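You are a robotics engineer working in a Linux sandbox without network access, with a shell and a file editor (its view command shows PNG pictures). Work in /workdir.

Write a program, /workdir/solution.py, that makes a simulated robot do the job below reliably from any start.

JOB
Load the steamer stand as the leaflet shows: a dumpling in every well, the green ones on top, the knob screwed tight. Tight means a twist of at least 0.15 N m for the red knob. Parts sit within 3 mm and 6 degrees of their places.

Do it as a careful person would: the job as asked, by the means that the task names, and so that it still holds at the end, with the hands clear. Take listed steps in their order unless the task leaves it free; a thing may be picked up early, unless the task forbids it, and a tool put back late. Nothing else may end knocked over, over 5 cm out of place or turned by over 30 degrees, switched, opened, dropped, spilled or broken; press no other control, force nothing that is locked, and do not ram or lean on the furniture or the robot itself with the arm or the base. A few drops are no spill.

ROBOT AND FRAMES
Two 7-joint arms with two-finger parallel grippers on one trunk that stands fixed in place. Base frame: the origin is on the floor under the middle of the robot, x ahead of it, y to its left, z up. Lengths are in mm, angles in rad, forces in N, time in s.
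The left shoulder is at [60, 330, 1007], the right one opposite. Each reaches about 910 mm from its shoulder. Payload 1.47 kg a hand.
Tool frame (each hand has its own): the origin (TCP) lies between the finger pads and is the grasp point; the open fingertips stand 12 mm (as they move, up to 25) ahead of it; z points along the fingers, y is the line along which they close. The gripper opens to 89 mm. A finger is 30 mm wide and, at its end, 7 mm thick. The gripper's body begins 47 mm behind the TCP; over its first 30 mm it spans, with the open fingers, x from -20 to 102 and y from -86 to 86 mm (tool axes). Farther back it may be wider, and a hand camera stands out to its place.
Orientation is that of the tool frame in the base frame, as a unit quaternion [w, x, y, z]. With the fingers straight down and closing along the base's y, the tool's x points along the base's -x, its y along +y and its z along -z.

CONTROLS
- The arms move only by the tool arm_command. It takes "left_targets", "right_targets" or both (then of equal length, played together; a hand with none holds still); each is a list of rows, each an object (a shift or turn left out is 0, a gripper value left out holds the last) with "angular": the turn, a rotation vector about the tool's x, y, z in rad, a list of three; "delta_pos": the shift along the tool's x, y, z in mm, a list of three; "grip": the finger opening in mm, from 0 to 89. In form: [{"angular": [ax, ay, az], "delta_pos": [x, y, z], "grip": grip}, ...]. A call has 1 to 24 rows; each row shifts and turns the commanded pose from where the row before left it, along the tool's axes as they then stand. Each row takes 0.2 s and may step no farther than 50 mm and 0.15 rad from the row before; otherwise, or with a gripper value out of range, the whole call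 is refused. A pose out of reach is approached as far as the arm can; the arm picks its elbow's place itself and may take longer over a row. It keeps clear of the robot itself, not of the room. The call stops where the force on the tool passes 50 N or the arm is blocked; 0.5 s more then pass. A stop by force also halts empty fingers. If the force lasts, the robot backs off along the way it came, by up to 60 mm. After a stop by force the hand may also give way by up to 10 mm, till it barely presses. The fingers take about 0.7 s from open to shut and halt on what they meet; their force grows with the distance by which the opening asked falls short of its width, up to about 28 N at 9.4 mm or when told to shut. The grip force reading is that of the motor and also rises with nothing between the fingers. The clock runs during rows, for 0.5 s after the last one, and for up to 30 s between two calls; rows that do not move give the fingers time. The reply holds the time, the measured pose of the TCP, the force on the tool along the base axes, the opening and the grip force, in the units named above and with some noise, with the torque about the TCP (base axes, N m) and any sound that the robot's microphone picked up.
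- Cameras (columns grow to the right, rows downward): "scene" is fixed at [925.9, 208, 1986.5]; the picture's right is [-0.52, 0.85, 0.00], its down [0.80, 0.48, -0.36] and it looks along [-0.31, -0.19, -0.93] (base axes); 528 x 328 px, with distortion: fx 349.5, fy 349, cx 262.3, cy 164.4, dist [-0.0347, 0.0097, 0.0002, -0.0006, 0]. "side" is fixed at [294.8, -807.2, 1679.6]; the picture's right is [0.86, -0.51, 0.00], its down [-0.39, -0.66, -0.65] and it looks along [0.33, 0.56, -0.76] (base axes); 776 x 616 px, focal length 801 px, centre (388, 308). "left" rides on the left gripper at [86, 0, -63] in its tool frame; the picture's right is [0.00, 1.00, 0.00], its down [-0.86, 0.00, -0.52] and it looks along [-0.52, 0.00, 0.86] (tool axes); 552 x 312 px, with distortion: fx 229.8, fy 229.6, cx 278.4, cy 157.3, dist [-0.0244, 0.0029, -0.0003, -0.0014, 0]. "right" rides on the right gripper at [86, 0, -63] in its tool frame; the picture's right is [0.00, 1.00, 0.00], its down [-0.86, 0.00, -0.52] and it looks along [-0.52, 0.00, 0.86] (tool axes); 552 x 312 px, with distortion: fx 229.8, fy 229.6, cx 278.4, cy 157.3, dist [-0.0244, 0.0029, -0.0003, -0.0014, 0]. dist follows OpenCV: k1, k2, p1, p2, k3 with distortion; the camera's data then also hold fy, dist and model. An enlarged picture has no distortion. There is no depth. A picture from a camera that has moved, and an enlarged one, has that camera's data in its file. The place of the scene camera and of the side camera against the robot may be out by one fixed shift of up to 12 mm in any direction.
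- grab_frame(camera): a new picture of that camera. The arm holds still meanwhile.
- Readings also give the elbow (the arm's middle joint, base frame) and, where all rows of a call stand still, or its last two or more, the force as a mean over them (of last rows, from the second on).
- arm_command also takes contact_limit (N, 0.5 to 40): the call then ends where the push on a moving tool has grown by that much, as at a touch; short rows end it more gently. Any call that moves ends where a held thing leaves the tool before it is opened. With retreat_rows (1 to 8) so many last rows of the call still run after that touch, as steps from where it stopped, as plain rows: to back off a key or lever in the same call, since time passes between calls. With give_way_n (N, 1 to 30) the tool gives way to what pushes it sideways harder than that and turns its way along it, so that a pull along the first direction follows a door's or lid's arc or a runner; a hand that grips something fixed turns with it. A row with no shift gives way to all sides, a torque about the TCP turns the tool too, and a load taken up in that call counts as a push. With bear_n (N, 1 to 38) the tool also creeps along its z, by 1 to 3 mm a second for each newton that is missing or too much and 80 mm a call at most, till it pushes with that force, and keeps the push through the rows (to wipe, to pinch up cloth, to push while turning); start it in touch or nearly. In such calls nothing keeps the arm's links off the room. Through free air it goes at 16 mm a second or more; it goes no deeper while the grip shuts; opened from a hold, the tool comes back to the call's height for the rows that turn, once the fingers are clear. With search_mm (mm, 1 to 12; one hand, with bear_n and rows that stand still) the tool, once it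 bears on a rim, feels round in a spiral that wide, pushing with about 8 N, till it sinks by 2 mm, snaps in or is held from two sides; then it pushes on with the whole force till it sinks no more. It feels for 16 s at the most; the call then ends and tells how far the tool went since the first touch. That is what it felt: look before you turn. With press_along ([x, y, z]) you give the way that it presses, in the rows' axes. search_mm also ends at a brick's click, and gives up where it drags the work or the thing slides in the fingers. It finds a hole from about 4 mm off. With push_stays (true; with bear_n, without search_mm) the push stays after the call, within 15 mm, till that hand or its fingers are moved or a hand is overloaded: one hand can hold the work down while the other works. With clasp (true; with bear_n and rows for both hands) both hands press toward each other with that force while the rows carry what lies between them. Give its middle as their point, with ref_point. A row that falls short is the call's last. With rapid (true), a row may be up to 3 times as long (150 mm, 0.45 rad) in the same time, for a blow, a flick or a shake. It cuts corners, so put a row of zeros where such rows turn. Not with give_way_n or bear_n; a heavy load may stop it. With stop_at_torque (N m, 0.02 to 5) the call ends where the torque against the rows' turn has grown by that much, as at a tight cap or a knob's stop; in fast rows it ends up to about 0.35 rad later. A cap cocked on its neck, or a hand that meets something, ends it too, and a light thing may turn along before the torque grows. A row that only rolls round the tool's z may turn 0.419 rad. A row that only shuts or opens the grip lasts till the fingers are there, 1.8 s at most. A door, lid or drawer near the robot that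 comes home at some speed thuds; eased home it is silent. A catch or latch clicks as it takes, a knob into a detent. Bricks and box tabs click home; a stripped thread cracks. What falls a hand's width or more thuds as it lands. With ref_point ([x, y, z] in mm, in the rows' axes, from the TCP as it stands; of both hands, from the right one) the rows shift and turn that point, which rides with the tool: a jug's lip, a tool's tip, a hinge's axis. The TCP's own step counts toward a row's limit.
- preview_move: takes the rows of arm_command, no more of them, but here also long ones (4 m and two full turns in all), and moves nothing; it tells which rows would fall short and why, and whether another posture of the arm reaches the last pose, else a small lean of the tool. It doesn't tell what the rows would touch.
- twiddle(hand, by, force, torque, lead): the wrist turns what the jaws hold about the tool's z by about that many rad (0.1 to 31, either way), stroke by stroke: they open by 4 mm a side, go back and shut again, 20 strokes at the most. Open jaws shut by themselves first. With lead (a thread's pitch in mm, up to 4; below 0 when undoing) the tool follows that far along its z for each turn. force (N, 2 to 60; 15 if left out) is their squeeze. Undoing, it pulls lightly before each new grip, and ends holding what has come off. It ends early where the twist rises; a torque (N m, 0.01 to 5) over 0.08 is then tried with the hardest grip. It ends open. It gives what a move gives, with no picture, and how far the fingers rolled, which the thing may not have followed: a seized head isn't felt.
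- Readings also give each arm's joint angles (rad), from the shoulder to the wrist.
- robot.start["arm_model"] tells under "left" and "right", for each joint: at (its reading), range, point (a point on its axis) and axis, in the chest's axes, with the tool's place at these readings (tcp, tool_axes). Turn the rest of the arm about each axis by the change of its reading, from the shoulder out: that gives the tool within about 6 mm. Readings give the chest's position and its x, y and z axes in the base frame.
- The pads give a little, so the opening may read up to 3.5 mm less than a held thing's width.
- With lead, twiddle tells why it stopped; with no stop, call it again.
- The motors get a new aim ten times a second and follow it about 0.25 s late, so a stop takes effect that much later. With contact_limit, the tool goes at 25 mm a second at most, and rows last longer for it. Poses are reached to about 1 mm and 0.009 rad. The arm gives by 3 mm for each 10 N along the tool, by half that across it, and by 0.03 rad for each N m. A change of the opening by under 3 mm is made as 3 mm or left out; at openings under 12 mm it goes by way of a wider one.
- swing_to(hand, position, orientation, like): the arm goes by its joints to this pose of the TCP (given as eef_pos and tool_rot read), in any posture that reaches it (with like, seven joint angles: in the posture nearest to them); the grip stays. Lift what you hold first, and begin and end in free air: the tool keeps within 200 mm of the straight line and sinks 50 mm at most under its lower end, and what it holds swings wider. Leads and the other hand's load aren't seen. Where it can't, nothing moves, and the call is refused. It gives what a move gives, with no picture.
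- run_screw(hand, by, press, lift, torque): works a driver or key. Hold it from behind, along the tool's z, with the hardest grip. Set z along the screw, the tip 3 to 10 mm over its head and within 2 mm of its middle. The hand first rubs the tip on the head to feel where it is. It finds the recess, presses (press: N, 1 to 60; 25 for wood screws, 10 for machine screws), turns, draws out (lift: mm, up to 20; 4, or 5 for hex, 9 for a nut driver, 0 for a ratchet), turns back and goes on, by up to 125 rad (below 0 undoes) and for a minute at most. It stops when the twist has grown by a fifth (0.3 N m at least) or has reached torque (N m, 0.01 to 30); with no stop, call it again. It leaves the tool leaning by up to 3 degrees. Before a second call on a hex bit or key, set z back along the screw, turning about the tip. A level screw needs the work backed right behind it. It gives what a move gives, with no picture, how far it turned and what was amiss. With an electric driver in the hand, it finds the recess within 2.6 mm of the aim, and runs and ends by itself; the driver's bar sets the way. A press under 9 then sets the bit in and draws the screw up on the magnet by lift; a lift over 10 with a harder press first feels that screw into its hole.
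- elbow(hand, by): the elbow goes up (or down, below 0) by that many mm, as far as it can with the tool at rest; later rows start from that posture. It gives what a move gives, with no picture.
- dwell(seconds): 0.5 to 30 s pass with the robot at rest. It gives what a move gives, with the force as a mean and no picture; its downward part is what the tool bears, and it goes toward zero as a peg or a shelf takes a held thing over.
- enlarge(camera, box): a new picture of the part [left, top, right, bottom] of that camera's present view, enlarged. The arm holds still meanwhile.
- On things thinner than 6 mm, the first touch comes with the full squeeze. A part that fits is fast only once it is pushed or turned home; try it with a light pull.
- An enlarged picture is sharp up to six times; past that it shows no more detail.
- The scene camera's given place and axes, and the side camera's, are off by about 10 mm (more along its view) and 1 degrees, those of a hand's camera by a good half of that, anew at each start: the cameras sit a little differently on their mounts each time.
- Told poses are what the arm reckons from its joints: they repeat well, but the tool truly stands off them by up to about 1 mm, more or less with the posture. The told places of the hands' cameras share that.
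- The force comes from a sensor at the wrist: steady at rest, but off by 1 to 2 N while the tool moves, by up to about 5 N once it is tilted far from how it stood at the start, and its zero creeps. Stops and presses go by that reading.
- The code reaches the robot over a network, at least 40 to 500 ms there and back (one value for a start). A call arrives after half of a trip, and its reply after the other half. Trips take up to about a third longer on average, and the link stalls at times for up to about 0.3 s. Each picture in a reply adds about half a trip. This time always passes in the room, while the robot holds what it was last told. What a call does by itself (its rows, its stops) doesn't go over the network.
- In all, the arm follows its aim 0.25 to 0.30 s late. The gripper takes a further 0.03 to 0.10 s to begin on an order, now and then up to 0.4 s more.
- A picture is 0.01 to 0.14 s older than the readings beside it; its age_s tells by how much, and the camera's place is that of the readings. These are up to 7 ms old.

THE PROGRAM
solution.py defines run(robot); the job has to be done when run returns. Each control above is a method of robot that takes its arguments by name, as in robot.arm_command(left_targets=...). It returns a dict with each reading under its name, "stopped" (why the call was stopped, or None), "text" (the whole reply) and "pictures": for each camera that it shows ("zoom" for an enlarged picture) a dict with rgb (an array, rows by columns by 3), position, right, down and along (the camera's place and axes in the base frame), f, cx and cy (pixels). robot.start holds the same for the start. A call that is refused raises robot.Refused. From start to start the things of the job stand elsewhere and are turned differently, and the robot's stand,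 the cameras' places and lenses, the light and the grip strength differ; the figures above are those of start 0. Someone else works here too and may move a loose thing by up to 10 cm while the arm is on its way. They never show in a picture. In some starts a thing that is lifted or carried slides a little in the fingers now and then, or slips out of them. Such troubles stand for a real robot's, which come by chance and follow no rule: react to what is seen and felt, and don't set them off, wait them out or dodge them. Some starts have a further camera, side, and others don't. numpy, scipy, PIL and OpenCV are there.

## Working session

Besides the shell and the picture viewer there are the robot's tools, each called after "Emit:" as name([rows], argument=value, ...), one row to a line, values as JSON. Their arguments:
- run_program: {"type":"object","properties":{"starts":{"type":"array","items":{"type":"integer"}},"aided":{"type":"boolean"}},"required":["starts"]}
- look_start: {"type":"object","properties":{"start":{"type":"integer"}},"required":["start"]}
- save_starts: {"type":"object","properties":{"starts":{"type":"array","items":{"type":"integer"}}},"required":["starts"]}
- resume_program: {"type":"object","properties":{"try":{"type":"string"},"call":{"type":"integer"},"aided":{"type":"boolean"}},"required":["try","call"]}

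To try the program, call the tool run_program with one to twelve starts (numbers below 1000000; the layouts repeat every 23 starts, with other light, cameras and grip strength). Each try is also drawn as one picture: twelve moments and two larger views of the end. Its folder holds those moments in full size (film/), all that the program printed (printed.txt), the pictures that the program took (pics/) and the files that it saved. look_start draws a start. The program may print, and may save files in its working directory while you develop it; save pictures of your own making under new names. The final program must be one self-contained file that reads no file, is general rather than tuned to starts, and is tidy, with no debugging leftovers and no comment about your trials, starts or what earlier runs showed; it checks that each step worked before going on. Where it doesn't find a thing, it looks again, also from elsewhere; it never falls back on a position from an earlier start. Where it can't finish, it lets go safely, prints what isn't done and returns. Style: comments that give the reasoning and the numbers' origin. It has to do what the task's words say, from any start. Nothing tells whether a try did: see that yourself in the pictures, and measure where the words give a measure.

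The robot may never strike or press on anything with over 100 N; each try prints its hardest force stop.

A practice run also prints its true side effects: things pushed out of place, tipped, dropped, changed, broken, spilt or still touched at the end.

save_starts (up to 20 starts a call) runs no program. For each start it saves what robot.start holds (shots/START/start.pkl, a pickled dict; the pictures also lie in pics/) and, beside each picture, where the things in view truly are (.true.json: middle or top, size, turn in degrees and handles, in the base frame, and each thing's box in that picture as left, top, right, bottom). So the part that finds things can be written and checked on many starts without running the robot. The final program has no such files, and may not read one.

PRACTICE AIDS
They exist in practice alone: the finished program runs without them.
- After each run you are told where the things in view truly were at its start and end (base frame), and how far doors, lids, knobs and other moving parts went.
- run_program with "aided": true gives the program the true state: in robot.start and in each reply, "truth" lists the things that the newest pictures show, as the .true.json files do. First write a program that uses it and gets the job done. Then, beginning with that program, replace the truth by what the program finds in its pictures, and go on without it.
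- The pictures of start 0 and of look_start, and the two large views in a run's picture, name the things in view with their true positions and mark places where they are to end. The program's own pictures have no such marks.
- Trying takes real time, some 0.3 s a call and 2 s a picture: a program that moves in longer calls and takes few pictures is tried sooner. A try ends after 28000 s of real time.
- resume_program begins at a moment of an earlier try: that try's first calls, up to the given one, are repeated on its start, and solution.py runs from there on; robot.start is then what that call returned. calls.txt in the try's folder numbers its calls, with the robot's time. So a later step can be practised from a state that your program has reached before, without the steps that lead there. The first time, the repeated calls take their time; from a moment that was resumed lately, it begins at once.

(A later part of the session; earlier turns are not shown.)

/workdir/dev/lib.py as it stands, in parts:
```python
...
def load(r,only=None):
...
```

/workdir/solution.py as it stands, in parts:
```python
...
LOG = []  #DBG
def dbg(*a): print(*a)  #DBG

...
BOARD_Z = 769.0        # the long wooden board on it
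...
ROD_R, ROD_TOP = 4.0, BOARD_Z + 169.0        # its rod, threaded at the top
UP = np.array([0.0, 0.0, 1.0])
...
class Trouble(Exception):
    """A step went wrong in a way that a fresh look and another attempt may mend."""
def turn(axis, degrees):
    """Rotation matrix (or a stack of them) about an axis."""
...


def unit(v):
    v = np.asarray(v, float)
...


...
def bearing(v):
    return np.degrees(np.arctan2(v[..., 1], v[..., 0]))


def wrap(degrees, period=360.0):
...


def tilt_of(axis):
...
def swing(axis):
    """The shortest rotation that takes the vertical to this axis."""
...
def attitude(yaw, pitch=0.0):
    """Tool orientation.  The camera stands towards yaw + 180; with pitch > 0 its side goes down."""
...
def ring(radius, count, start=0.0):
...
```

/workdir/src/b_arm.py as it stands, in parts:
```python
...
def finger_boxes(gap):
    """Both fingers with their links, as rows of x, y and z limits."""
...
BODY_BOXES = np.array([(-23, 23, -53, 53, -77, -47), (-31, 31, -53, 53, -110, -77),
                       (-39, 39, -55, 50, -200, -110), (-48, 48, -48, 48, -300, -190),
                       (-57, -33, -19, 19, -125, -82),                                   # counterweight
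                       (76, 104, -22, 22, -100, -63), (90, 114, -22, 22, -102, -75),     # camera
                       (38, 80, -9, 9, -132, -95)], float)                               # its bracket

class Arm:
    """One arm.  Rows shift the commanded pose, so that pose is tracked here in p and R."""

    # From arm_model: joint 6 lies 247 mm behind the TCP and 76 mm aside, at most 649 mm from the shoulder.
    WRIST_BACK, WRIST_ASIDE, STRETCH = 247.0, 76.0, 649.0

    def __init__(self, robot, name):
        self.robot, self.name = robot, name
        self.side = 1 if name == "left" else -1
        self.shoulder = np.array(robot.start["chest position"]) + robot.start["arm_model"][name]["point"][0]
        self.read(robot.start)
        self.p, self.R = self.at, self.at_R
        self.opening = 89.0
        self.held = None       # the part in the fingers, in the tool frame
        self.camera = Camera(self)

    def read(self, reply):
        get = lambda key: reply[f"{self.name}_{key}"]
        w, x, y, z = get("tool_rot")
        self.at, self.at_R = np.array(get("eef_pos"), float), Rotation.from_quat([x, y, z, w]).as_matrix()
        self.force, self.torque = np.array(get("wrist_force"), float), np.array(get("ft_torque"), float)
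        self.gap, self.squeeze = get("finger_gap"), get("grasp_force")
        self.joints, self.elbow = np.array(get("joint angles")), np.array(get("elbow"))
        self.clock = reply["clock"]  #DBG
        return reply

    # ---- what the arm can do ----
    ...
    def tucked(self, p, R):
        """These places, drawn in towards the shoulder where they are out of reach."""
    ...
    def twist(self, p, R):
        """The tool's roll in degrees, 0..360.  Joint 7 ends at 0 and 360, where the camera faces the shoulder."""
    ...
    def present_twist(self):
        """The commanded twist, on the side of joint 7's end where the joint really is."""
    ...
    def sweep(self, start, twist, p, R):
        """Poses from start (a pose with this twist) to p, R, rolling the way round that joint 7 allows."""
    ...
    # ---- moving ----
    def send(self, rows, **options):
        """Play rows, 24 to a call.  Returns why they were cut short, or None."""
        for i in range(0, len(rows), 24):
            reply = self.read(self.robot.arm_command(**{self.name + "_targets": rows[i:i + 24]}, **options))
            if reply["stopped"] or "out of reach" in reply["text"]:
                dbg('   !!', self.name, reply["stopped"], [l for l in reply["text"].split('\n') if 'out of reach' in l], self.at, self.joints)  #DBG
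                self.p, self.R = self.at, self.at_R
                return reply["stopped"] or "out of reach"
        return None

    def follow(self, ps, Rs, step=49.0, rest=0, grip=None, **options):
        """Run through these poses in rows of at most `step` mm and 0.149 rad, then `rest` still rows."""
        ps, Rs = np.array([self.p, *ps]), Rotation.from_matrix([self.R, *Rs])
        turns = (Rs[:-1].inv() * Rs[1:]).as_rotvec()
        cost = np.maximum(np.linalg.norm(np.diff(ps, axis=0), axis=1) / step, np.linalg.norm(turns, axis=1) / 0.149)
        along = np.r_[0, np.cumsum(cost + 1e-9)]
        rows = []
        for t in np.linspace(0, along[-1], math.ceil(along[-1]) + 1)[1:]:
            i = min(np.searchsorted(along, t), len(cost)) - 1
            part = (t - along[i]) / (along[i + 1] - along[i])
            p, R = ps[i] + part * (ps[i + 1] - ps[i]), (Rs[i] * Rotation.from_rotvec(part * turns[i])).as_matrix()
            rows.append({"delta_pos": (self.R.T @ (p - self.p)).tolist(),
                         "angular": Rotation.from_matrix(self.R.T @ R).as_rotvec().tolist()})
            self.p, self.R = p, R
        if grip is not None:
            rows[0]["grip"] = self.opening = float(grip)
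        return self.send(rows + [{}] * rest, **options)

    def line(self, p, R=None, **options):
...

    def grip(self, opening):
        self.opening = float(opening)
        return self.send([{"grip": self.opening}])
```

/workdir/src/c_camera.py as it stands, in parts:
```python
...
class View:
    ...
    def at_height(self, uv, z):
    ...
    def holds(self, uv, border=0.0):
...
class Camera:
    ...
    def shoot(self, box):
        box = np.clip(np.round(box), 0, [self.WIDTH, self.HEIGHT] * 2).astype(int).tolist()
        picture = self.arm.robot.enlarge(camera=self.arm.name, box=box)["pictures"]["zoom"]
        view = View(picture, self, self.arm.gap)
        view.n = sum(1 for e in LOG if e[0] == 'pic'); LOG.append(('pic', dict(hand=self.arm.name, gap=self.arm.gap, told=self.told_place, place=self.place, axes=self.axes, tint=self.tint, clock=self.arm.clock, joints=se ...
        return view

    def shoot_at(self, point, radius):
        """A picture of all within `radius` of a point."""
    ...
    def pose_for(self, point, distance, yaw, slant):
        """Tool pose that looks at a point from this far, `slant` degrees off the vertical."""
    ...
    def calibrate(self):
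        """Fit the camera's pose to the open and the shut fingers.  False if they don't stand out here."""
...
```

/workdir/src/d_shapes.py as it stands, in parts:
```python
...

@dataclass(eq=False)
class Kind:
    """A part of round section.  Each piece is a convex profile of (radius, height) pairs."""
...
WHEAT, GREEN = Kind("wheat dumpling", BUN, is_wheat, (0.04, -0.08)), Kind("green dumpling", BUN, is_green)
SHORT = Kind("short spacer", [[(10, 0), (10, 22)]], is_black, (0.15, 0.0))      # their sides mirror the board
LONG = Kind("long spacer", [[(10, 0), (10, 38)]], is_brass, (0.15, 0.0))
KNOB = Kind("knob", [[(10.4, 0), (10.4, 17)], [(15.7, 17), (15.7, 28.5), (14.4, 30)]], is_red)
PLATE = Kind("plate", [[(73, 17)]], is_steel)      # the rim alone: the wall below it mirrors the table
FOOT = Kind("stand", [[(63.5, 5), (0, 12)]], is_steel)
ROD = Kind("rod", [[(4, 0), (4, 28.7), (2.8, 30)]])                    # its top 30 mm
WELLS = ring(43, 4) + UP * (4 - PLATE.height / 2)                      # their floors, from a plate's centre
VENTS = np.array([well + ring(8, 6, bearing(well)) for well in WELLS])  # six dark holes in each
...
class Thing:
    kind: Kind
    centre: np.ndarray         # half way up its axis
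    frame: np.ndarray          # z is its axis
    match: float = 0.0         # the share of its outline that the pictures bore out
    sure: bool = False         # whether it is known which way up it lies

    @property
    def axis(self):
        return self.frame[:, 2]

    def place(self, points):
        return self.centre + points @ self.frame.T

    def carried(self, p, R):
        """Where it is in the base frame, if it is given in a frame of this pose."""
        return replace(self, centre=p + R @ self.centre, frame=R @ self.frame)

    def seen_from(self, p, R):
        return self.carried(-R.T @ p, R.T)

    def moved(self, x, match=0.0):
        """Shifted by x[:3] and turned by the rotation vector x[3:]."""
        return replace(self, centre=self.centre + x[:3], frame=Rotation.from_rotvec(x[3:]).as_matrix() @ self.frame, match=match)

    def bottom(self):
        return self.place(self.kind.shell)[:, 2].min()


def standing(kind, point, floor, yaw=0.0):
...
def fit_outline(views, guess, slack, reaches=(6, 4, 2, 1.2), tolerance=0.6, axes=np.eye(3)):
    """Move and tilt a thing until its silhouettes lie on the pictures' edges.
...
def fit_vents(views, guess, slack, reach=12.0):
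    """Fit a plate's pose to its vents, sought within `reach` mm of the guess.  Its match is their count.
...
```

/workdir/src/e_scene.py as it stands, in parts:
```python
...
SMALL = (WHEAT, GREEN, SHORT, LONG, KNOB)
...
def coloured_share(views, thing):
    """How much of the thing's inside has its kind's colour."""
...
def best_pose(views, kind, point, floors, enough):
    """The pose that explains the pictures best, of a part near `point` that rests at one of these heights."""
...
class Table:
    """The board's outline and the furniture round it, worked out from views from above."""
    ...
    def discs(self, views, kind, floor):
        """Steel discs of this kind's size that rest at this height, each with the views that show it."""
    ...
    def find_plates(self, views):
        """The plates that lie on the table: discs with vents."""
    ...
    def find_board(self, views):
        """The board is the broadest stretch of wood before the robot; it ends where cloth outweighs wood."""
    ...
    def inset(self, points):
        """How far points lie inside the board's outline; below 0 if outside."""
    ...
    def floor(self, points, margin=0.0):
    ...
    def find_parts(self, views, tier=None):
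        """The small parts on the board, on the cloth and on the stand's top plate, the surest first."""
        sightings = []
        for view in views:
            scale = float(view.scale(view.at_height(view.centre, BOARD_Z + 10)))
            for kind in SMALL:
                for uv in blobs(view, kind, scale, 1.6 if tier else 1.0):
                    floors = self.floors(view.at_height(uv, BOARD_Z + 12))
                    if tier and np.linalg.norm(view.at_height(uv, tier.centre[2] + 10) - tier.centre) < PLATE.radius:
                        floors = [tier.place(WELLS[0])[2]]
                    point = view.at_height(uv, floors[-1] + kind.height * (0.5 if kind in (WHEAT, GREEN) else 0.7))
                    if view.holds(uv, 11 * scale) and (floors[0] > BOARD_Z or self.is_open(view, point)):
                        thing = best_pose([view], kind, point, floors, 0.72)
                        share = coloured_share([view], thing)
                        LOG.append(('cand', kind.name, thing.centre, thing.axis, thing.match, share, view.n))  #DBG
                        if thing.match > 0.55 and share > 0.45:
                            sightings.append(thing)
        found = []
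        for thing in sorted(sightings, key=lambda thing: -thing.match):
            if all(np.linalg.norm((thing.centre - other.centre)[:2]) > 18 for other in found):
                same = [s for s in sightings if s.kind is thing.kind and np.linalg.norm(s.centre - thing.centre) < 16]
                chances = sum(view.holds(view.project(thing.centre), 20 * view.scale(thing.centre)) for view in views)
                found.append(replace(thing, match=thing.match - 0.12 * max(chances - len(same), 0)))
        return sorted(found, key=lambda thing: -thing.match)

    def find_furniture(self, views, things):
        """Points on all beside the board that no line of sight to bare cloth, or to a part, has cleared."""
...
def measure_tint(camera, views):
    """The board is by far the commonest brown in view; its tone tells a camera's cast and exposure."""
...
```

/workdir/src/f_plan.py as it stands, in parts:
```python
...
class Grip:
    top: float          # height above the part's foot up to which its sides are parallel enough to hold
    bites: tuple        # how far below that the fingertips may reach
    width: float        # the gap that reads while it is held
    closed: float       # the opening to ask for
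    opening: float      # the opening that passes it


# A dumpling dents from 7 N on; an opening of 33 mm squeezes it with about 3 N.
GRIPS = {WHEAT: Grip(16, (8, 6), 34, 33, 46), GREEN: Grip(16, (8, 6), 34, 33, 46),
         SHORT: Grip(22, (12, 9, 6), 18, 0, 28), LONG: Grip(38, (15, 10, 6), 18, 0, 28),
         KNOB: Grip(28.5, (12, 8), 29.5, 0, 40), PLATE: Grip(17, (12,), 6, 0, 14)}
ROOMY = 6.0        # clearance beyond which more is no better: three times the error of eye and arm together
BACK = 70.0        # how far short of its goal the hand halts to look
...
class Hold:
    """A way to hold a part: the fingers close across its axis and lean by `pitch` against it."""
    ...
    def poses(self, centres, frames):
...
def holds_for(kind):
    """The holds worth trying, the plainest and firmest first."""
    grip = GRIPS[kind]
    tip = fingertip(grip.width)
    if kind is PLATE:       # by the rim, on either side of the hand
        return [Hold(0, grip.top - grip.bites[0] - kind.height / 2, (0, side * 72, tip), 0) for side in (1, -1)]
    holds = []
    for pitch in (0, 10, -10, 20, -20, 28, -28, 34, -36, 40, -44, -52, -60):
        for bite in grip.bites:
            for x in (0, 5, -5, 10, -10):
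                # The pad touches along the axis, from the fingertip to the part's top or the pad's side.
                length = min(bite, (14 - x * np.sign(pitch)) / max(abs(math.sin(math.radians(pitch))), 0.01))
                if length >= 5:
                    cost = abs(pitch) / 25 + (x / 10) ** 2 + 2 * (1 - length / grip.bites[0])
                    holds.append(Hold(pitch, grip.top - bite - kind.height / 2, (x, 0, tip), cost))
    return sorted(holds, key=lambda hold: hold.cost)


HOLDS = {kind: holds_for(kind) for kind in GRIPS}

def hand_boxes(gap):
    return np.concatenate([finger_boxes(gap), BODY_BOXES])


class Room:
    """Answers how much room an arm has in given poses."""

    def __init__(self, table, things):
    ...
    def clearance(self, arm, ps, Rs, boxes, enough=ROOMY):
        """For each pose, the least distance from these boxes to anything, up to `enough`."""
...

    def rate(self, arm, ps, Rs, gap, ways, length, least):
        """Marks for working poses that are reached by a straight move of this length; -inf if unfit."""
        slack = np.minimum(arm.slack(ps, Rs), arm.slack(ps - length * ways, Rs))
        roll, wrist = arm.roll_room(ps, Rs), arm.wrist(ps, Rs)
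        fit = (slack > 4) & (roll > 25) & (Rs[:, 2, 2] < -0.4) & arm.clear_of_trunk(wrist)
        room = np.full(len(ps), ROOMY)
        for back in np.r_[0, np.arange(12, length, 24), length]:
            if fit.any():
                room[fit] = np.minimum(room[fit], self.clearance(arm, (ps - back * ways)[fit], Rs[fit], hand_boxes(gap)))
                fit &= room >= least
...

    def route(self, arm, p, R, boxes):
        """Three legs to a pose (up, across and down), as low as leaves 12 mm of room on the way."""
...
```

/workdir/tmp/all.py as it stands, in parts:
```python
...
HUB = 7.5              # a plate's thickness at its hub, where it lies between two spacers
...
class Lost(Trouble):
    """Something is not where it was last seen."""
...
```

```bash
cd /workdir && python3 - <<'E'
import re
p='src/b_arm.py'; s=open(p).read()
old=s[s.index('    def send(self, rows'):s.index('    def follow(self')]
new='''    def send(self, rows, **options):
        """Play rows, 24 to a call.  True if they ended at a touch that was asked for."""
        for i in range(0, len(rows), 24):
            reply = self.read(self.robot.arm_command(**{self.name + "_targets": rows[i:i + 24]}, **options))
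            if reply["stopped"] or "out of reach" in reply["text"]:
                dbg('   !!', self.name, str(reply["stopped"])[:110], [l[:150] for l in reply["text"].split('\\n') if 'out of reach' in l], self.at, self.force)  #DBG
                self.p, self.R = self.at, self.at_R
                if "as much as was asked" in str(reply["stopped"]):
                    return True
                raise Trouble(reply["stopped"] or "a pose was out of reach")
        return False

'''
s=s.replace(old,new)
s=s.replace('''    def grip(self, opening):
        self.opening = float(opening)
        return self.send([{"grip": self.opening}])
''','''    def creep(self, p, step=2.5, limit=3.5):
        """Feel the way to p; False if something is in the way.  The moving sensor errs by up to 2 N,
        so a touch counts only if it comes again at the same place."""
        way, touched = unit(p - self.p), None
        while self.line(p, step=step, contact_limit=limit):
            if touched is not None and (self.at - touched) @ way < 2:
                return False
            touched = self.at
            self.line(touched - 3 * way)
        return True

    def fly(self, p, R):
        """Straight to a pose, or as near to it as the arm reaches; for heights where nothing stands."""
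        ps, Rs = self.sweep((self.p, self.R), self.present_twist(), self.tucked(p, R), R)
        self.follow(self.tucked(ps, Rs), Rs, rest=2)

    def grip(self, opening):
        self.opening = float(opening)
        self.send([{"grip": self.opening}])

    def boxes(self, gap):
        """The hand at this gap, with what it holds."""
        if self.held is None:
            return hand_boxes(gap)
        shell = self.held.place(self.held.kind.shell)
        return np.vstack([hand_boxes(gap), np.c_[shell.min(0), shell.max(0)].ravel()])
''')
s=s.replace('''

class Arm:''','''

def hand_boxes(gap):
    return np.concatenate([finger_boxes(gap), BODY_BOXES])


class Arm:''')
s=s.replace('''        self.clock = reply["clock"]  #DBG
''','''        self.clock = reply["clock"]  #DBG
        if reply.get("truth"): LOG.append(('truth', reply["truth"]))  #DBG
''')
s=s.replace('''        self.held = None       # the part in the fingers, in the tool frame
''','''        self.held = None       # the part in the fingers, in the tool frame
        self.way_out = None    # while it works among things, the place to which it can safely draw back
''')
open(p,'w').write(s)

p='src/c_camera.py'; s=open(p).read()
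s=s.replace('''        picture = self.arm.robot.enlarge(camera=self.arm.name, box=box)["pictures"]["zoom"]
''','''        reply = self.arm.robot.enlarge(camera=self.arm.name, box=box)
        picture = reply["pictures"]["zoom"]
        if reply.get("truth"): LOG.append(('truth', reply["truth"]))  #DBG
''')
open(p,'w').write(s)

p='src/d_shapes.py'; s=open(p).read()
s=s.replace('''    sure: bool = False         # whether it is known which way up it lies
''','''    sure: bool = False         # whether it is known which way up it lies
    misses: int = 0            # how often the hand has failed to take it
''')
s=s.replace('''WELLS = ring(43''','''DUMPLINGS, SPACERS = (WHEAT, GREEN), (SHORT, LONG)
WELLS = ring(43''')
open(p,'w').write(s)

p='src/f_plan.py'; s=open(p).read()
s=s.replace('''def hand_boxes(gap):
    return np.concatenate([finger_boxes(gap), BODY_BOXES])


''','')
s=s.replace('''    return sorted(holds, key=lambda hold: hold.cost)
''','''    # A part that has fallen over can also be taken round its waist, from any side, to be turned.
    for pitch in (side * angle for angle in (50, 60, 71, 90, 105, 120, 135, 159, 180) for side in (1, -1)):
        for depth, x in (7, 0), (4, 0), (5, 7), (5, -7):
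            holds.append(Hold(pitch, grip.waist - kind.height / 2, (x, 0, tip - depth), 2.5 + (7 - depth) / 4 + abs(x) / 14))
    return sorted(holds, key=lambda hold: hold.cost)
''')
s=s.replace('''    bites: tuple        # how far below that the fingertips may reach
''','''    bites: tuple        # how far below that the fingertips may reach
    waist: float        # the height at which it is widest
''')
s=s.replace('''GRIPS = {WHEAT: Grip(16, (8, 6), 34, 33, 46), GREEN: Grip(16, (8, 6), 34, 33, 46),
         SHORT: Grip(22, (12, 9, 6), 18, 0, 28), LONG: Grip(38, (15, 10, 6), 18, 0, 28),
         KNOB: Grip(28.5, (12, 8), 29.5, 0, 40), PLATE: Grip(17, (12,), 6, 0, 14)}''','''GRIPS = {WHEAT: Grip(16, (8, 6), 12.5, 34, 33, 46), GREEN: Grip(16, (8, 6), 12.5, 34, 33, 46),
         SHORT: Grip(22, (12, 9, 6), 11, 19, 0, 28), LONG: Grip(38, (15, 10, 6), 19, 19, 0, 28),
         KNOB: Grip(28.5, (12, 8), 23, 30.5, 0, 40), PLATE: Grip(17, (12,), 17, 6, 0, 14)}''')
old=s[s.index('@dataclass(eq=False)\nclass Plan:'):]
new='''class Goals:
    """Poses in which a part may be let go: every place with every frame.  The hand comes down by `rise`."""

    def __init__(self, kind, places, frames, rise, final):
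        rows = [(place + UP * lift, frame, cost + more) for place, cost in places for frame, lift, more in frames]
        self.centres, self.frames, self.costs = map(np.array, zip(*rows))
        self.kind, self.rise, self.final = kind, rise, final

    def rate(self, arm, hold, room, least):
        ps, Rs = hold.poses(self.centres, self.frames)
        ways = np.tile(-UP, (len(ps), 1))
        return ps, Rs, room.rate(arm, ps, Rs, GRIPS[self.kind].opening, ways, self.rise, least) - self.costs


@dataclass(eq=False)
class Plan:
    arm: Arm
    thing: Thing
    hold: Hold
    pick: tuple         # the tool's pose at the part
    way: np.ndarray     # the direction in which it gets there
    goal: Thing         # the part as it is to be let go
    R: np.ndarray       # the tool's orientation there
    final: bool         # whether that is on the stand
    mark: float


def plan_move(arm, thing, room, goals, least, rng):
    """The best way for an arm to take a part to one of the goals with `least` mm of room, or None."""
    grasps = thing.frame @ turn(UP, np.arange(45, 360, 90) if thing.kind is PLATE else np.arange(0, 360, 15))
    if thing.kind is not PLATE and tilt_of(thing.axis) > 10:       # so that some grasps close exactly level
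        grasps = turn(UP, bearing(thing.axis)) @ turn((0, 1, 0), tilt_of(thing.axis)) @ turn(UP, np.arange(0, 360, 15))
    if thing.kind in SPACERS:                                       # either end may go up
        grasps = np.concatenate([grasps, grasps @ turn((1, 0, 0), 180)])
    best = None
    for hold in HOLDS[thing.kind]:
        if best and best.mark > -hold.cost - goals.costs.min() - 0.4:
            break
        if goals.final and thing.kind is KNOB and (hold.pitch or hold.spot[0]):     # it has to turn about the tool's z
            continue
        ps, Rs = hold.poses(thing.centre, grasps)
        ways = np.concatenate([np.tile(-UP, (len(ps), 1)), Rs[:, :, 2]])
        ps, Rs = np.concatenate([ps, ps]), np.concatenate([Rs, Rs])
        picks = room.rate(arm, ps, Rs, GRIPS[thing.kind].opening, ways, BACK, least)
        picks += (0.1 + thing.misses) * (rng.random(len(ps)) - 1) - 0.2 * (1 + ways[:, 2] > 0.01)
        if picks.max() == -np.inf or best and best.mark > picks.max() - hold.cost - goals.costs.min():
            continue
        qs, Qs, places = goals.rate(arm, hold, room, max(least, 2))
        # Among equals, the pair with the least turn of the wrist between them.
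        marks = picks[:, None] + places - abs(arm.twist(ps, Rs)[:, None] - arm.twist(qs, Qs)) / 600 - hold.cost
        i, j = np.unravel_index(marks.argmax(), marks.shape)
        if marks[i, j] > (best.mark if best else -np.inf):
            goal = Thing(thing.kind, goals.centres[j], goals.frames[j])
            best = Plan(arm, thing, hold, (ps[i], Rs[i]), ways[i], goal, Qs[j], goals.final, marks[i, j])
    return best


def redirect(plan, room, goals):
    """The plan with another goal for the part in the hand, or None."""
    _, Qs, marks = goals.rate(plan.arm, plan.hold, room, 2)
    j = marks.argmax()
    goal = Thing(goals.kind, goals.centres[j], goals.frames[j])
    return replace(plan, goal=goal, R=Qs[j], final=goals.final) if marks[j] > -np.inf else None


'''
s=s.replace(old,new)
open(p,'w').write(s)

p='src/e_scene.py'; s=open(p).read()
s=s.replace('''                    if tier and np.linalg.norm(view.at_height(uv, tier.centre[2] + 10) - tier.centre) < PLATE.radius:
                        floors = [tier.place(WELLS[0])[2]]
''','''                    if tier:
                        off = [np.linalg.norm((view.at_height(uv, z) - tier.centre)[:2])
                               for z in np.linspace(tier.centre[2] + 10, BOARD_Z + 50, 4)]
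                        if off[0] < PLATE.radius - 8:
                            floors = [tier.place(WELLS[0])[2]]
                        elif min(off) < PLATE.radius - 8:      # a glimpse of a lower tier
                            continue
''')
open(p,'w').write(s)
E
cat > src/g_job.py <<'E'
# ----------------------------------------------------------------------------------------------
# The job
# ----------------------------------------------------------------------------------------------
LEAFLET = [SHORT, PLATE, *[WHEAT] * 4, LONG, PLATE, *[WHEAT] * 4, LONG, PLATE, *[GREEN] * 4, SHORT, KNOB]
TURNS = np.arange(0, 360, 15)
WHOLE, CLEAR = [0, 0, 552, 312], [140, 40, 416, 196]      # a hand camera's view, and the part free of fingers


def apart(a, b):
    """Level distance."""
    return np.linalg.norm((a - b)[..., :2], axis=-1)


class Job:
    def __init__(self, robot):
        self.robot = robot
        self.arms = [Arm(robot, "left"), Arm(robot, "right")]
        self.table = Table()
        self.loose = []            # the parts that are still to be put on
        self.stand = None
        self.load = []             # the parts on the stand, in order
        self.plan = None           # the last plan on which a part was picked up
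        self.rng = np.random.default_rng(0)

    # ---- the state of the stand ----
    @property
    def tier(self):
        """The topmost plate on the stand."""
        return next((thing for thing in self.load[::-1] if thing.kind is PLATE), None)

    def seat(self, kind):
        """A part of this kind as it would sit next on the rod.  The leaflet has the wells on the diagonals."""
        height = sum(HUB if t.kind is PLATE else t.kind.height for t in self.load if t.kind not in DUMPLINGS)
        yaw = bearing(self.tier.frame[:, 0]) if self.tier else 45.0
        return standing(kind, self.stand.centre, BOARD_Z + FOOT.height + height, yaw)

    def empty_wells(self):
        filled = [t.centre for t in self.load if t.kind in DUMPLINGS and t.centre[2] > self.tier.centre[2]]
        return [well for well in self.tier.place(WELLS) if all(apart(well, centre) > 20 for centre in filled)]

    def shift_stand(self, point, yaw=0.0):
        R = turn(UP, yaw)
        shift = (point - R @ self.stand.centre) * [1, 1, 0]
        self.stand, *self.load = (thing.carried(shift, R) for thing in (self.stand, *self.load))

    def room(self, without=None):
        return Room(self.table, [thing for thing in (self.stand, *self.load, *self.loose) if thing is not without])

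    # ---- getting about ----
    def park(self, arm):
        """Out to the arm's own side, above everything, where the other arm never comes."""
        p, R = np.array([400.0, arm.side * 480, 1030]), attitude(arm.side * 120)
        if np.linalg.norm(arm.p - p) > 5:
            self.climb(arm)
            arm.fly(p, R)

    def make_way(self, arm):
        self.park(self.arms[arm is self.arms[0]])

    def climb(self, arm):
        """Up to where the hand passes over the rod."""
        if arm.p[2] < 1000:
            self.travel(arm, arm.tucked(np.r_[min(arm.p[0], self.stand.centre[0] + 60), arm.p[1], 1010], arm.R), arm.R)

    def travel(self, arm, p, R, opening=None):
        """To a pose by a way that clears all that is known to stand about."""
        gap = arm.gap if opening is None else opening
        if gap < arm.gap - 3:
            arm.grip(opening)
        legs = self.room().route(arm, p, R, arm.boxes(gap))
        step = 30 if arm.held else 49
        for leg in legs:
            last = leg is legs[-1]
            if last or np.linalg.norm(leg[0][-1] - arm.p) > 1 or not np.allclose(leg[1][-1], arm.R, atol=0.01):
                arm.follow(*leg, step=step, rest=2 * last, grip=opening if leg is not legs[0] else None)

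    def overhead(self, arm, x, y):
        """Camera straight down from 340 mm over the board: the fingers then clear the rod by 50 mm."""
        arm.fly(*arm.camera.pose_for(np.array([x, y, BOARD_Z]), 340, 180, 0))

    # ---- looking round ----
    def get_bearings(self):
        """Calibrate the cameras and find the board.  Returns the wide views taken for it."""
        views = []
        for arm in self.arms:
            arm.fly(np.array([400.0, arm.side * 480, 1030]), attitude(arm.side * 120))
        for arm in self.arms:
            for x, y in (740, 260), (620, 260), (700, 120), (700, 420):
                self.overhead(arm, x, arm.side * y)
                if arm.camera.calibrate():
                    break
            self.overhead(arm, 620, arm.side * 260)
            views.append(arm.camera.shoot(WHOLE))
            measure_tint(arm.camera, views[-1:])
            self.park(arm)
        self.table.find_board(views)
        return views

    def scan(self, wide=None, offset=0.0):
        """Overlapping views of the board and of the cloth beyond it, each 230 mm by 408."""
        views = []
        middle = self.table.middle @ self.table.axes.T
        rows = [(self.table.half[0] + 85, (100, 300, 500)), (73, (600, 400, 200, 0)), (-73, (100, 300, 500))]
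        for arm in self.arms:
            self.make_way(arm)
            self.climb(arm)
            if arm.held is None:
                arm.grip(89)
            for x, ys in rows:
                for y in ys:
                    # The clear part of the picture is centred 58 mm beyond the camera.
                    self.overhead(arm, max(middle[0] + x - 58, 440), middle[1] + arm.side * y + offset)
                    views.append(arm.camera.shoot(CLEAR))
                    if wide is not None and x == rows[0][0]:
                        wide.append(arm.camera.shoot(WHOLE))
            measure_tint(arm.camera, [view for view in views if view.camera is arm.camera and view.C[0] > 500])
            self.park(arm)
        return views

    def survey(self, wide=None):
        """Find the stand and all loose parts anew.  With `wide` views, the furniture too."""
        views = self.scan(wide, 0.0 if self.stand is None else self.rng.uniform(-40, 40))
        plates = self.table.find_plates(views)
        self.find_stand(views, plates)
        known, self.loose = self.loose, []
        for thing in plates + self.table.find_parts(views, self.tier):
            same = [t for t in known if t.kind is thing.kind and apart(t.centre, thing.centre) < 5]
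            if any(t.kind is thing.kind and np.linalg.norm(t.centre - thing.centre) < 12 for t in self.load):
                continue
            # A part that was put well inside the board stands; one at its edge, or new, may have tumbled.
            upright = tilt_of(thing.axis) < 10 and self.table.inset(thing.centre) > thing.kind.radius
            self.loose.append(same[0] if same else replace(thing, sure=thing.sure or upright and not known))
        dbg('survey', self.stand.centre, [(k.name, [round(float(t.match), 2) for t in self.loose if t.kind is k]) for k in (*SMALL, PLATE)])  #DBG
        if wide is not None:
            self.table.find_furniture(views + wide, [self.stand, *self.loose])

    def find_stand(self, views, plates):
        tier = self.tier
        for disc_fit, near in self.table.discs(views, *((PLATE, tier.bottom()) if tier else (FOOT, BOARD_Z))):
            if disc_fit.match > 0.3 and self.table.inset(disc_fit.centre) > 0 and all(
                    apart(disc_fit.centre, plate.centre) > 70 for plate in plates):
                self.stand = self.stand or standing(FOOT, disc_fit.centre, BOARD_Z)
                self.shift_stand(disc_fit.centre)
                if tier:
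                    fits = [fit_vents(near, replace(self.tier, frame=tier.frame @ turn(UP, yaw)), (3, 3, 0.5, 0.5, 20))
                            for yaw in (0, 15, -15, 30, -30, 45)]
                    fit = max(fits, key=lambda fit: fit.match)
                    self.shift_stand(disc_fit.centre, wrap(bearing(fit.frame[:, 0]) - bearing(tier.frame[:, 0]), 90))
                return
        raise Lost("the stand is not to be seen")

    def swap(self, old, new):
        self.loose[self.loose.index(old)] = new
        return new

    def inspect(self, thing):
        """Two slanted looks from different sides tell which way up a part lies."""
        room, options = self.room(thing), []
        for arm in self.arms:
            for slant, distance in (45, 170), (30, 200), (60, 210):
                ps, Rs = arm.camera.pose_for(thing.centre, distance, TURNS, slant)
                marks = room.rate(arm, ps, Rs, 60, np.tile(-UP, (len(ps), 1)), 12, 5)
                for p, R, yaw, mark in zip(ps, Rs, TURNS, marks):
                    mark -= abs(slant - 45) / 10 + 6 * room.hidden(thing, p + R @ arm.camera.place)
                    options.append((mark + 0.2 * self.rng.random() - apart(arm.shoulder, thing.centre) / 300, arm, p, R, yaw))
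        first = max(options, key=lambda o: o[0])
        second = max(options, key=lambda o: o[0] - abs(abs(wrap(o[4] - first[4])) - 90) / 20 - (o[1] is not first[1]))
        views = []
        for mark, arm, p, R, _ in first, second:
            if mark > -np.inf:
                self.make_way(arm)
                self.travel(arm, p, R, 60)
                views.append(arm.camera.shoot_at(thing.centre, 36))
        on_stand = self.tier and apart(thing.centre, self.tier.centre) < PLATE.radius and thing.centre[2] > self.tier.centre[2]
        floors = [self.tier.place(WELLS[0])[2]] if on_stand else self.table.floors(thing.centre)
        fit = best_pose(views, thing.kind, thing.centre, floors, 0.9)
        dbg('  inspect', thing.kind.name, fit.centre, 'tilt', round(tilt_of(fit.axis)), round(bearing(fit.axis)), 'match', round(fit.match, 2), round(coloured_share(views, fit), 2), off(fit)); LOG.append(('fit', 'inspect', [v.n for v in views], pack(fit)))  #DBG
        if fit.match < 0.45 or coloured_share(views, fit) < 0.3:
            self.loose.remove(thing)
            raise Lost(f"a {thing.kind.name} is not where it was")
        return self.swap(thing, replace(fit, sure=True, misses=thing.misses))

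    # ---- choosing ----
    def final_goals(self, kind):
        seat = self.seat(kind)
        frames = [(frame, 0, 0) for frame in turn(UP, TURNS)]
        if kind in DUMPLINGS:      # the far wells first: they have the fewest ways to be reached
            places = [(well + UP * kind.height / 2, (self.stand.centre[0] + 43 - well[0]) / 100) for well in self.empty_wells()]
            return Goals(kind, places, frames, BACK, True)
        if kind is KNOB:
            return Goals(kind, [(standing(kind, seat.centre, ROD_TOP - 10).centre, 0)], frames, 30, True)
        if kind is PLATE:
            frames = [(seat.frame @ turn(UP, yaw), 0, 0) for yaw in range(45, 360, 90)]
        drops = (0,) if kind is PLATE else (2, 8, 14, 20)      # a spacer may slide the last bit by itself
        return Goals(kind, [(seat.centre + UP * drop, drop / 10) for drop in drops], frames, ROD_TOP + 15 - seat.bottom(), True)

    def spare_goals(self, thing, lying):
        """Free places on the board, where a part is set down to be taken again in a better way."""
        kind = thing.kind
        points = Table.GRID[::6, ::6].reshape(-1, 2)
        points = points[self.table.inset(points) > kind.radius + 18]
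        others = [t for t in (self.stand, *self.loose) if t is not thing]
        free = np.min([apart(points, t.centre[:2]) - t.kind.radius - 12 * (t is self.stand) for t in others], 0) - kind.radius
        far = np.max([apart(points, arm.shoulder[:2]) for arm in self.arms], 0)
        costs = np.where(free > 12, np.maximum(60 - free, 0) / 20 + np.maximum(far - 630, 0) / 25, np.inf)
        places = []
        while len(places) < 4 and costs.min() < np.inf:
            i = costs.argmin()
            places.append((np.r_[points[i], BOARD_Z], costs[i]))
            costs[apart(points, points[i]) < 45] = np.inf
        # A dumpling rights itself from up to 45 degrees, and has another rest at 71.
        tilts = {0: 0, 28: 0.8} if kind in DUMPLINGS else {0: 0}
        if lying:
            tilts |= {71: 2.5, 90: 3.5} if kind in DUMPLINGS else {90: 3}
        frames = []
        for tilt, cost in tilts.items():
            for frame in (turn(UP, TURNS)[:, None] @ turn((0, 1, 0), sorted({tilt, -tilt}))).reshape(-1, 3, 3):
                lift = -Thing(kind, np.zeros(3), frame).bottom()
                frames += [(frame, lift + drop, cost + drop / 3) for drop in ((0, 4) if kind in DUMPLINGS else (0,))]
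        return Goals(kind, places, frames, 50, False)

    def choose(self, kind):
        """A plan for the next part.  Straight to the stand if there is room, else by way of the board."""
        def best(thing, goals, least):
            room = self.room(thing)
            plans = [plan_move(arm, thing, room, goals, least, self.rng) for arm in self.arms]
            return max(filter(None, plans), key=lambda plan: plan.mark - 0.5 * (plan.arm.p[2] == 1030), default=None)

        wanted = LEAFLET[len(self.load):].count(kind)
        things = sorted((t for t in self.loose if t.kind is kind), key=lambda t: -t.match - t.sure)[:wanted]
        if not things:
            raise Lost(f"no {kind.name} is to be seen")
        # First whatever lies on the stand, then the nearest, which makes room round the stand.
        things.sort(key=lambda t: (t.misses, t.centre[2] < BOARD_Z + 30, not t.sure, apart(t.centre, self.stand.centre)))
        for least in 4, 2, 0.5, -1.5:
            for final in True, False:
                for i, thing in enumerate(things):
                    if not thing.sure:
                        if any(t.sure and tilt_of(t.axis) < 10 for t in things) and final:
                            continue
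                        thing = things[i] = self.inspect(thing)
                    tumbled = tilt_of(thing.axis) > 10
                    goals = self.final_goals(kind) if final else self.spare_goals(thing, tilt_of(thing.axis) > 110 or tumbled and least < 2)
                    plan = best(thing, goals, least)
                    if plan:
                        return plan
        raise Trouble(f"no {kind.name} can be reached")

    # ---- handling ----
    def pick(self, plan):
        arm, thing, (p, R) = plan.arm, plan.thing, plan.pick
        kind, grip = thing.kind, GRIPS[thing.kind]
        self.make_way(arm)
        self.travel(arm, p - BACK * plan.way, R, grip.opening)
        view = arm.camera.shoot_at(thing.centre, kind.radius + 14)
        if kind is PLATE:
            fit = fit_vents([view], thing, (5, 5, 1, 2, 5))
            found = fit.match >= 8
        else:
            fit = fit_outline([view], thing, (6, 6, 0.3, 0.3))
            found = fit.match > 0.45 and coloured_share([view], fit) > 0.3
        dbg('  hover', fit.centre - thing.centre, round(fit.match, 2), off(fit)); LOG.append(('fit', 'hover', [view.n], pack(fit)))  #DBG
        if not found:
            self.loose.remove(thing)
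            raise Lost(f"a {kind.name} is not where it was")
        shift = fit.centre - thing.centre
        thing = self.swap(thing, replace(fit, match=thing.match, misses=thing.misses + 1))
        p, arm.way_out = p + shift, arm.p + shift
        if self.room(thing).clearance(arm, p[None], R[None], hand_boxes(grip.opening))[0] < -2:
            raise Trouble(f"no room for the fingers at the {kind.name}")
        arm.follow([arm.way_out, p - 30 * plan.way], [R, R], step=25)
        if not arm.creep(p):
            thing.sure = kind is PLATE
            raise Trouble(f"the fingers met something on the way to the {kind.name}")
        arm.grip(grip.closed)
        dbg('  grip', arm.gap, arm.squeeze, 'err', arm.at - p)  #DBG
        if not self.gripped(arm, kind):
            thing.sure = kind is PLATE
            raise Trouble(f"the fingers missed the {kind.name}")
        self.loose.remove(thing)
        arm.held, self.plan = thing.seen_from(arm.at, arm.at_R), plan
        if kind is not PLATE:      # the pads centre it, and square it up
            axis = unit(arm.held.axis * [1, 0, 1])
            flip = kind in SPACERS and (plan.R @ axis) @ plan.goal.axis < 0
            arm.held = replace(arm.held, centre=arm.held.centre * [1, 0, 1], frame=swing(-axis if flip else axis))
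        self.withdraw(arm, step=12)

    @staticmethod
    def gripped(arm, kind):
        grip = GRIPS[kind]
        return abs(arm.gap - grip.width) < 4 and arm.squeeze > (0.8 if kind in DUMPLINGS else 10)

    def withdraw(self, arm, step=25):
        if arm.way_out is not None:
            arm.line(arm.way_out, step=step, rest=2)
            arm.way_out = None

    def view_held(self, arm):
        """Measure how the part sits in the fingers now: it may have slid, and a plate droops."""
        kind, guess = arm.held.kind, arm.held.carried(arm.at, arm.at_R)
        if kind is PLATE:
            view = arm.camera.shoot([0, 60, 300, 312] if arm.held.centre[1] < 0 else [252, 60, 552, 312])
            fit = fit_vents([view], guess, (5, 3, 8, 8, 8), 16)
            found = fit.match >= 8
        else:
            view = arm.camera.shoot_at(guess.centre, max(kind.radius, kind.height / 2) + 10)
            fit = fit_outline([view], guess, (3, 0.4, 3, 6), axes=arm.at_R)
            found = fit.match > 0.45
        held = fit.seen_from(arm.at, arm.at_R)
        dbg('  held', held.centre, 'moved', held.centre - arm.held.centre, 'turn', np.degrees(np.cross(arm.held.axis, held.axis)), round(fit.match, 2), arm.gap, off(fit)); LOG.append(('fit', 'held', [view.n], pack(fit)))  #DBG
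        if not found:
            raise Trouble(f"the {kind.name} is not in the fingers as it should be")
        arm.held = held

    @staticmethod
    def aim(arm, goal, R):
        """The tool pose near orientation R that puts the held part at the goal."""
        held = arm.held
        pivot = np.cross(R @ held.axis, goal.axis)
        if held.kind not in DUMPLINGS or np.linalg.norm(pivot) > 0.2:       # a dumpling settles by itself
            R = Rotation.from_rotvec(pivot).as_matrix() @ R
        if held.kind is PLATE:     # its goal's frame is that of the grasp, between two wells
            R = turn(UP, wrap(bearing(goal.frame[:, 0]) + 45 - bearing(R @ held.frame[:, 0]), 90)) @ R
        return goal.centre - R @ held.centre, R

    def lower(self, arm, goal, R):
        """From above the goal, set the held part down, let go and draw back."""
        p, R = self.aim(arm, goal, R)
        arm.way_out = np.r_[p[:2], arm.p[2]]
        if self.room().clearance(arm, p[None], R[None], hand_boxes(GRIPS[goal.kind].opening))[0] < -1:
            raise Trouble(f"no room for the fingers to set the {goal.kind.name} down")
        arm.follow([arm.way_out, p + 16 * UP], [R, R], step=20)
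        if not arm.creep(p + 0.7 * UP, step=2) and arm.at[2] > p[2] + 7:
            raise Trouble(f"something is in the way of the {goal.kind.name}")
        dbg('  lowered', arm.at - p, arm.force)  #DBG
        self.let_go(arm)

    def let_go(self, arm):
        arm.grip(GRIPS[arm.held.kind].opening)
        arm.held = None
        self.withdraw(arm)

    def set_aside(self, plan):
        arm, goal = plan.arm, plan.goal
        self.travel(arm, self.aim(arm, goal, plan.R)[0] + 50 * UP, plan.R)
        self.view_held(arm)
        self.lower(arm, goal, plan.R)
        self.loose.append(replace(goal, match=1.0, sure=goal.kind is PLATE,
                                  frame=goal.frame @ turn(UP, 45)))

    def fill_well(self, plan):
        arm, goal = plan.arm, plan.goal
        self.travel(arm, self.aim(arm, goal, plan.R)[0] + BACK * UP, plan.R)
        self.view_held(arm)
        view = arm.camera.shoot_at(goal.centre - UP * goal.kind.height / 2, 26)
        plate = fit_vents([view], self.tier, (4, 4, 0.3, 0.3, 3), 8)
        well = min(plate.place(WELLS), key=lambda well: apart(well, goal.centre))
        dbg('  well', well, (well - goal.centre)[:2], plate.match); LOG.append(('fit', 'well', [view.n], pack(plate)))  #DBG
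        if plate.match < 4:
            raise Lost("the well is not where it was")
        goal = standing(goal.kind, well, well[2])
        self.lower(arm, goal, plan.R)
        view = arm.camera.shoot_at(goal.centre, 32)
        fit = fit_outline([view], goal, (4, 4, 0.3, 0.3))
        dbg('  placed', fit.centre - goal.centre, round(fit.match, 2), off(fit)); LOG.append(('fit', 'placed', [view.n], pack(fit)))  #DBG
        if fit.match < 0.55 or apart(fit.centre, goal.centre) > 2.5:
            self.loose.append(replace(fit, match=1.0, sure=False))
            raise Trouble(f"the {goal.kind.name} does not sit in the middle of its well")
        self.load.append(replace(fit, frame=np.eye(3)))

    def view_rod(self, arm, R):
        """Find the rod's tip with the hand in its working orientation, so that the arm's errors cancel."""
        tip = np.r_[self.stand.centre[:2], ROD_TOP]
        # 18 degrees off the tool's axis, the camera sees past the fingers and what they hold.
        self.travel(arm, arm.tucked(tip - R @ [37, 0, 88], R), R)
        rim = self.tier or self.stand
        view = arm.camera.shoot_at(rim.centre, rim.kind.radius + 15)
        fit = fit_outline([view], rim, (10, 10, 0.3, 0.3), (12, 8, 4, 2), 1.2)
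        dbg('  rim', fit.centre - rim.centre, round(fit.match, 2), off(fit)); LOG.append(('fit', 'rim', [view.n], pack(fit)))  #DBG
        if fit.match < 0.25:
            raise Lost("the stand is not where it was")
        guess = standing(ROD, fit.centre, ROD_TOP - ROD.height)
        view = arm.camera.shoot_at(guess.centre + 8 * UP, 22)
        fit = fit_outline([view], guess, (2, 2, 0.2, 0.2), (3.5, 2.5, 1.5, 1), 0.4)
        dbg('  rod', fit.centre - guess.centre, round(fit.match, 2), fit.centre); LOG.append(('fit', 'rod', [view.n], pack(fit)))  #DBG
        self.shift_stand((fit if fit.match > 0.4 else guess).centre)

    def thread(self, plan):
        """Put the held part over the rod's tip and lead it down."""
        arm, kind = plan.arm, plan.goal.kind
        self.view_rod(arm, plan.R)
        self.view_held(arm)
        goal = replace(plan.goal, centre=np.r_[self.stand.centre[:2], plan.goal.centre[2]])
        p, R = self.aim(arm, goal, plan.R)
        touch = p + UP * (ROD_TOP - goal.bottom())          # the tool's place where the part meets the tip
        self.travel(arm, touch + 15 * UP, R)
        arm.way_out = arm.p
        if kind is KNOB:
            return self.screw(arm, touch)
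        for miss in [np.zeros(3), *ring(1.8, 4), *ring(3.2, 6, 30)]:
            arm.line(touch + miss + 5 * UP, step=10)
            entered = arm.creep(touch + miss - 11 * UP, step=1.3)
            if entered and kind is PLATE:      # a plate gives way in the fingers rather than be felt
                held = arm.held
                self.view_held(arm)
                entered, arm.held = held.centre[2] - arm.held.centre[2] < 4, held
            dbg('  enter', miss[:2], entered, arm.at - touch, arm.force)  #DBG
            if entered:
                break
            arm.line(touch + miss + 5 * UP, step=10)
        else:
            raise Trouble(f"the {kind.name} does not go over the rod")
        p, arm.way_out = p + miss, arm.way_out + miss
        if arm.creep(p + 8 * UP, step=5, limit=6):
            arm.creep(p + UP, step=2)
        dbg('  down', arm.at - p, arm.force)  #DBG
        arm.grip(GRIPS[kind].opening)
        arm.held = None
        self.load.append(self.seat(kind))
        arm.line(arm.p + UP * min(BACK, arm.way_out[2] - arm.p[2]), step=20, rest=2)
        self.check_seat(arm)
        self.withdraw(arm)

    def check_seat(self, arm):
        seat = self.load[-1]
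        view = arm.camera.shoot_at(seat.centre, seat.kind.radius + 18)
        if seat.kind is PLATE:
            fit = fit_vents([view], seat, (2, 2, 5, 3, 10))
            self.load[-1] = standing(PLATE, fit.centre, seat.bottom(), bearing(fit.frame[:, 0]))
        else:
            fit = fit_outline([view], seat, (0.7, 0.7, 5, 0.3))
        dbg('  seated', fit.centre - seat.centre, round(fit.match, 2), 'tilt', round(tilt_of(fit.axis), 1), 'yaw', round(bearing(fit.frame[:, 0]), 1), off(fit)); LOG.append(('fit', 'seated', [view.n], pack(fit)))  #DBG

    def screw(self, arm, touch):
        arm.line(touch + 4 * UP, step=10)
        arm.creep(touch - 8 * UP, step=1)
        dbg('  knob on', arm.at - touch, arm.force)  #DBG
        for _ in range(6):
            reply = arm.read(self.robot.twiddle(hand=arm.name, by=25, force=15, torque=0.25, lead=1.25))
            dbg('  twiddle', reply["stopped"], arm.at - touch, arm.gap, reply["text"][:600])  #DBG
            if reply["stopped"]:
                break
        arm.p, arm.R, arm.held = arm.at, arm.at_R, None
        self.load.append(self.seat(KNOB))
        self.withdraw(arm)
        self.check_seat(arm)

    def attempt(self, kind):
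        """One move towards the leaflet's next step: it may only bring the part to a better place."""
        arm = next((arm for arm in self.arms if arm.held), None)
        if arm:
            plan = (redirect(self.plan, self.room(), self.final_goals(kind)) if self.plan.final else None) or redirect(
                self.plan, self.room(), self.spare_goals(arm.held, True))
        else:
            t0 = time.time()  #DBG
            plan = self.choose(kind)
            dbg(len(self.load) + 1, kind.name, plan.arm.name, plan.thing.centre.round(), 'tilt', round(tilt_of(plan.thing.axis)), 'pitch', plan.hold.pitch, np.round(plan.hold.spot, 1), 'final' if plan.final else ('aside', plan.goal.centre.round(), round(tilt_of(plan.goal.axis))), 'mark', round(plan.mark, 1), 'clock', plan.arm.clock, 'plan', round(time.time() - t0, 1))  #DBG
            self.pick(plan)
        if not plan.final:
            self.set_aside(plan)
        elif kind in DUMPLINGS:
            self.fill_well(plan)
        else:
            self.thread(plan)

    def recover(self, trouble):
        for arm in self.arms:
            if arm.held is None and arm.way_out is not None:
                arm.grip(max(arm.opening, arm.gap + 8))
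            self.withdraw(arm)
            if arm.held and not self.gripped(arm, arm.held.kind):
                arm.held, trouble = None, Lost()
        if isinstance(trouble, Lost):
            self.survey()

    def work(self):
        self.survey(self.get_bearings())
        for done, kind in enumerate(LEAFLET):
            for _ in range(8):
                try:
                    self.attempt(kind)
                except Trouble as trouble:
                    print(f"Step {done + 1}: {trouble}.")
                    self.recover(trouble)
                if len(self.load) > done:
                    break
            else:
                raise Trouble(f"the {kind.name} could not be put on")
        for arm in self.arms:
            self.park(arm)


def pack(t): return dict(kind=t.kind.name, centre=t.centre, frame=t.frame, match=t.match)  #DBG
def off(t):  #DBG
    T = next((e[1] for e in LOG[:-4:-1] if e[0] == 'truth'), None)  #DBG
    if not T: return ''  #DBG
    b = min(T, key=lambda b: np.linalg.norm((t.centre - b['centre'])[:2]) + .3 * abs(t.centre[2] - b['centre'][2]) + 50 * (b['name'].split()[-1] != t.kind.name.split()[-1]))  #DBG
    return f"<{t.centre - b['centre']} {b['tilt']} {b['yaw']}>" if np.linalg.norm((t.centre - b['centre'])[:2]) < 25 else ''  #DBG
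def run(robot):
    t0 = time.time()  #DBG
    try:  #DBG
        Job(robot).work()
    except Exception: traceback.print_exc(file=__import__('sys').stdout)  #DBG
    finally:  #DBG
        pickle.dump(LOG, open('log.pkl', 'wb')); print('real', round(time.time() - t0))  #DBG
E
python3 - <<'E'
p='/workdir/src/f_plan.py'; s=open(p).read()
s=s.replace('''    def rate(self, arm, ps, Rs, gap, ways''','''    def hidden(self, thing, eye):
        """The share of a thing that other things hide from an eye."""
        sight = unit(thing.centre - eye)
        offsets = self.points - thing.centre
        offsets = offsets[(offsets @ sight < -5) & (self.points[:, 2] > BOARD_Z)]
        across = (offsets - np.outer(offsets @ sight, sight)) @ swing(sight)[:, :2]
        cells = np.floor(across[np.linalg.norm(across, axis=1) < 22] / 8)
        return min(len(np.unique(cells, axis=0)) / 24, 1)

    def rate(self, arm, ps, Rs, gap, ways''')
open(p,'w').write(s)
E
cat > dev/build.py <<'E'
import glob,sys,re
src=''.join(open(f).read() for f in sorted(glob.glob('/workdir/src/*.py')))
if 'final' in sys.argv:
    src=''.join(l for l in src.splitlines(True) if not l.rstrip().endswith('#DBG'))
open('/workdir/solution.py','w').write(src.rstrip()+'\n'); compile(src,'s','exec'); print(len(src.splitlines()),'lines')
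E
python3 dev/build.py
```

```text
1612 lines
```

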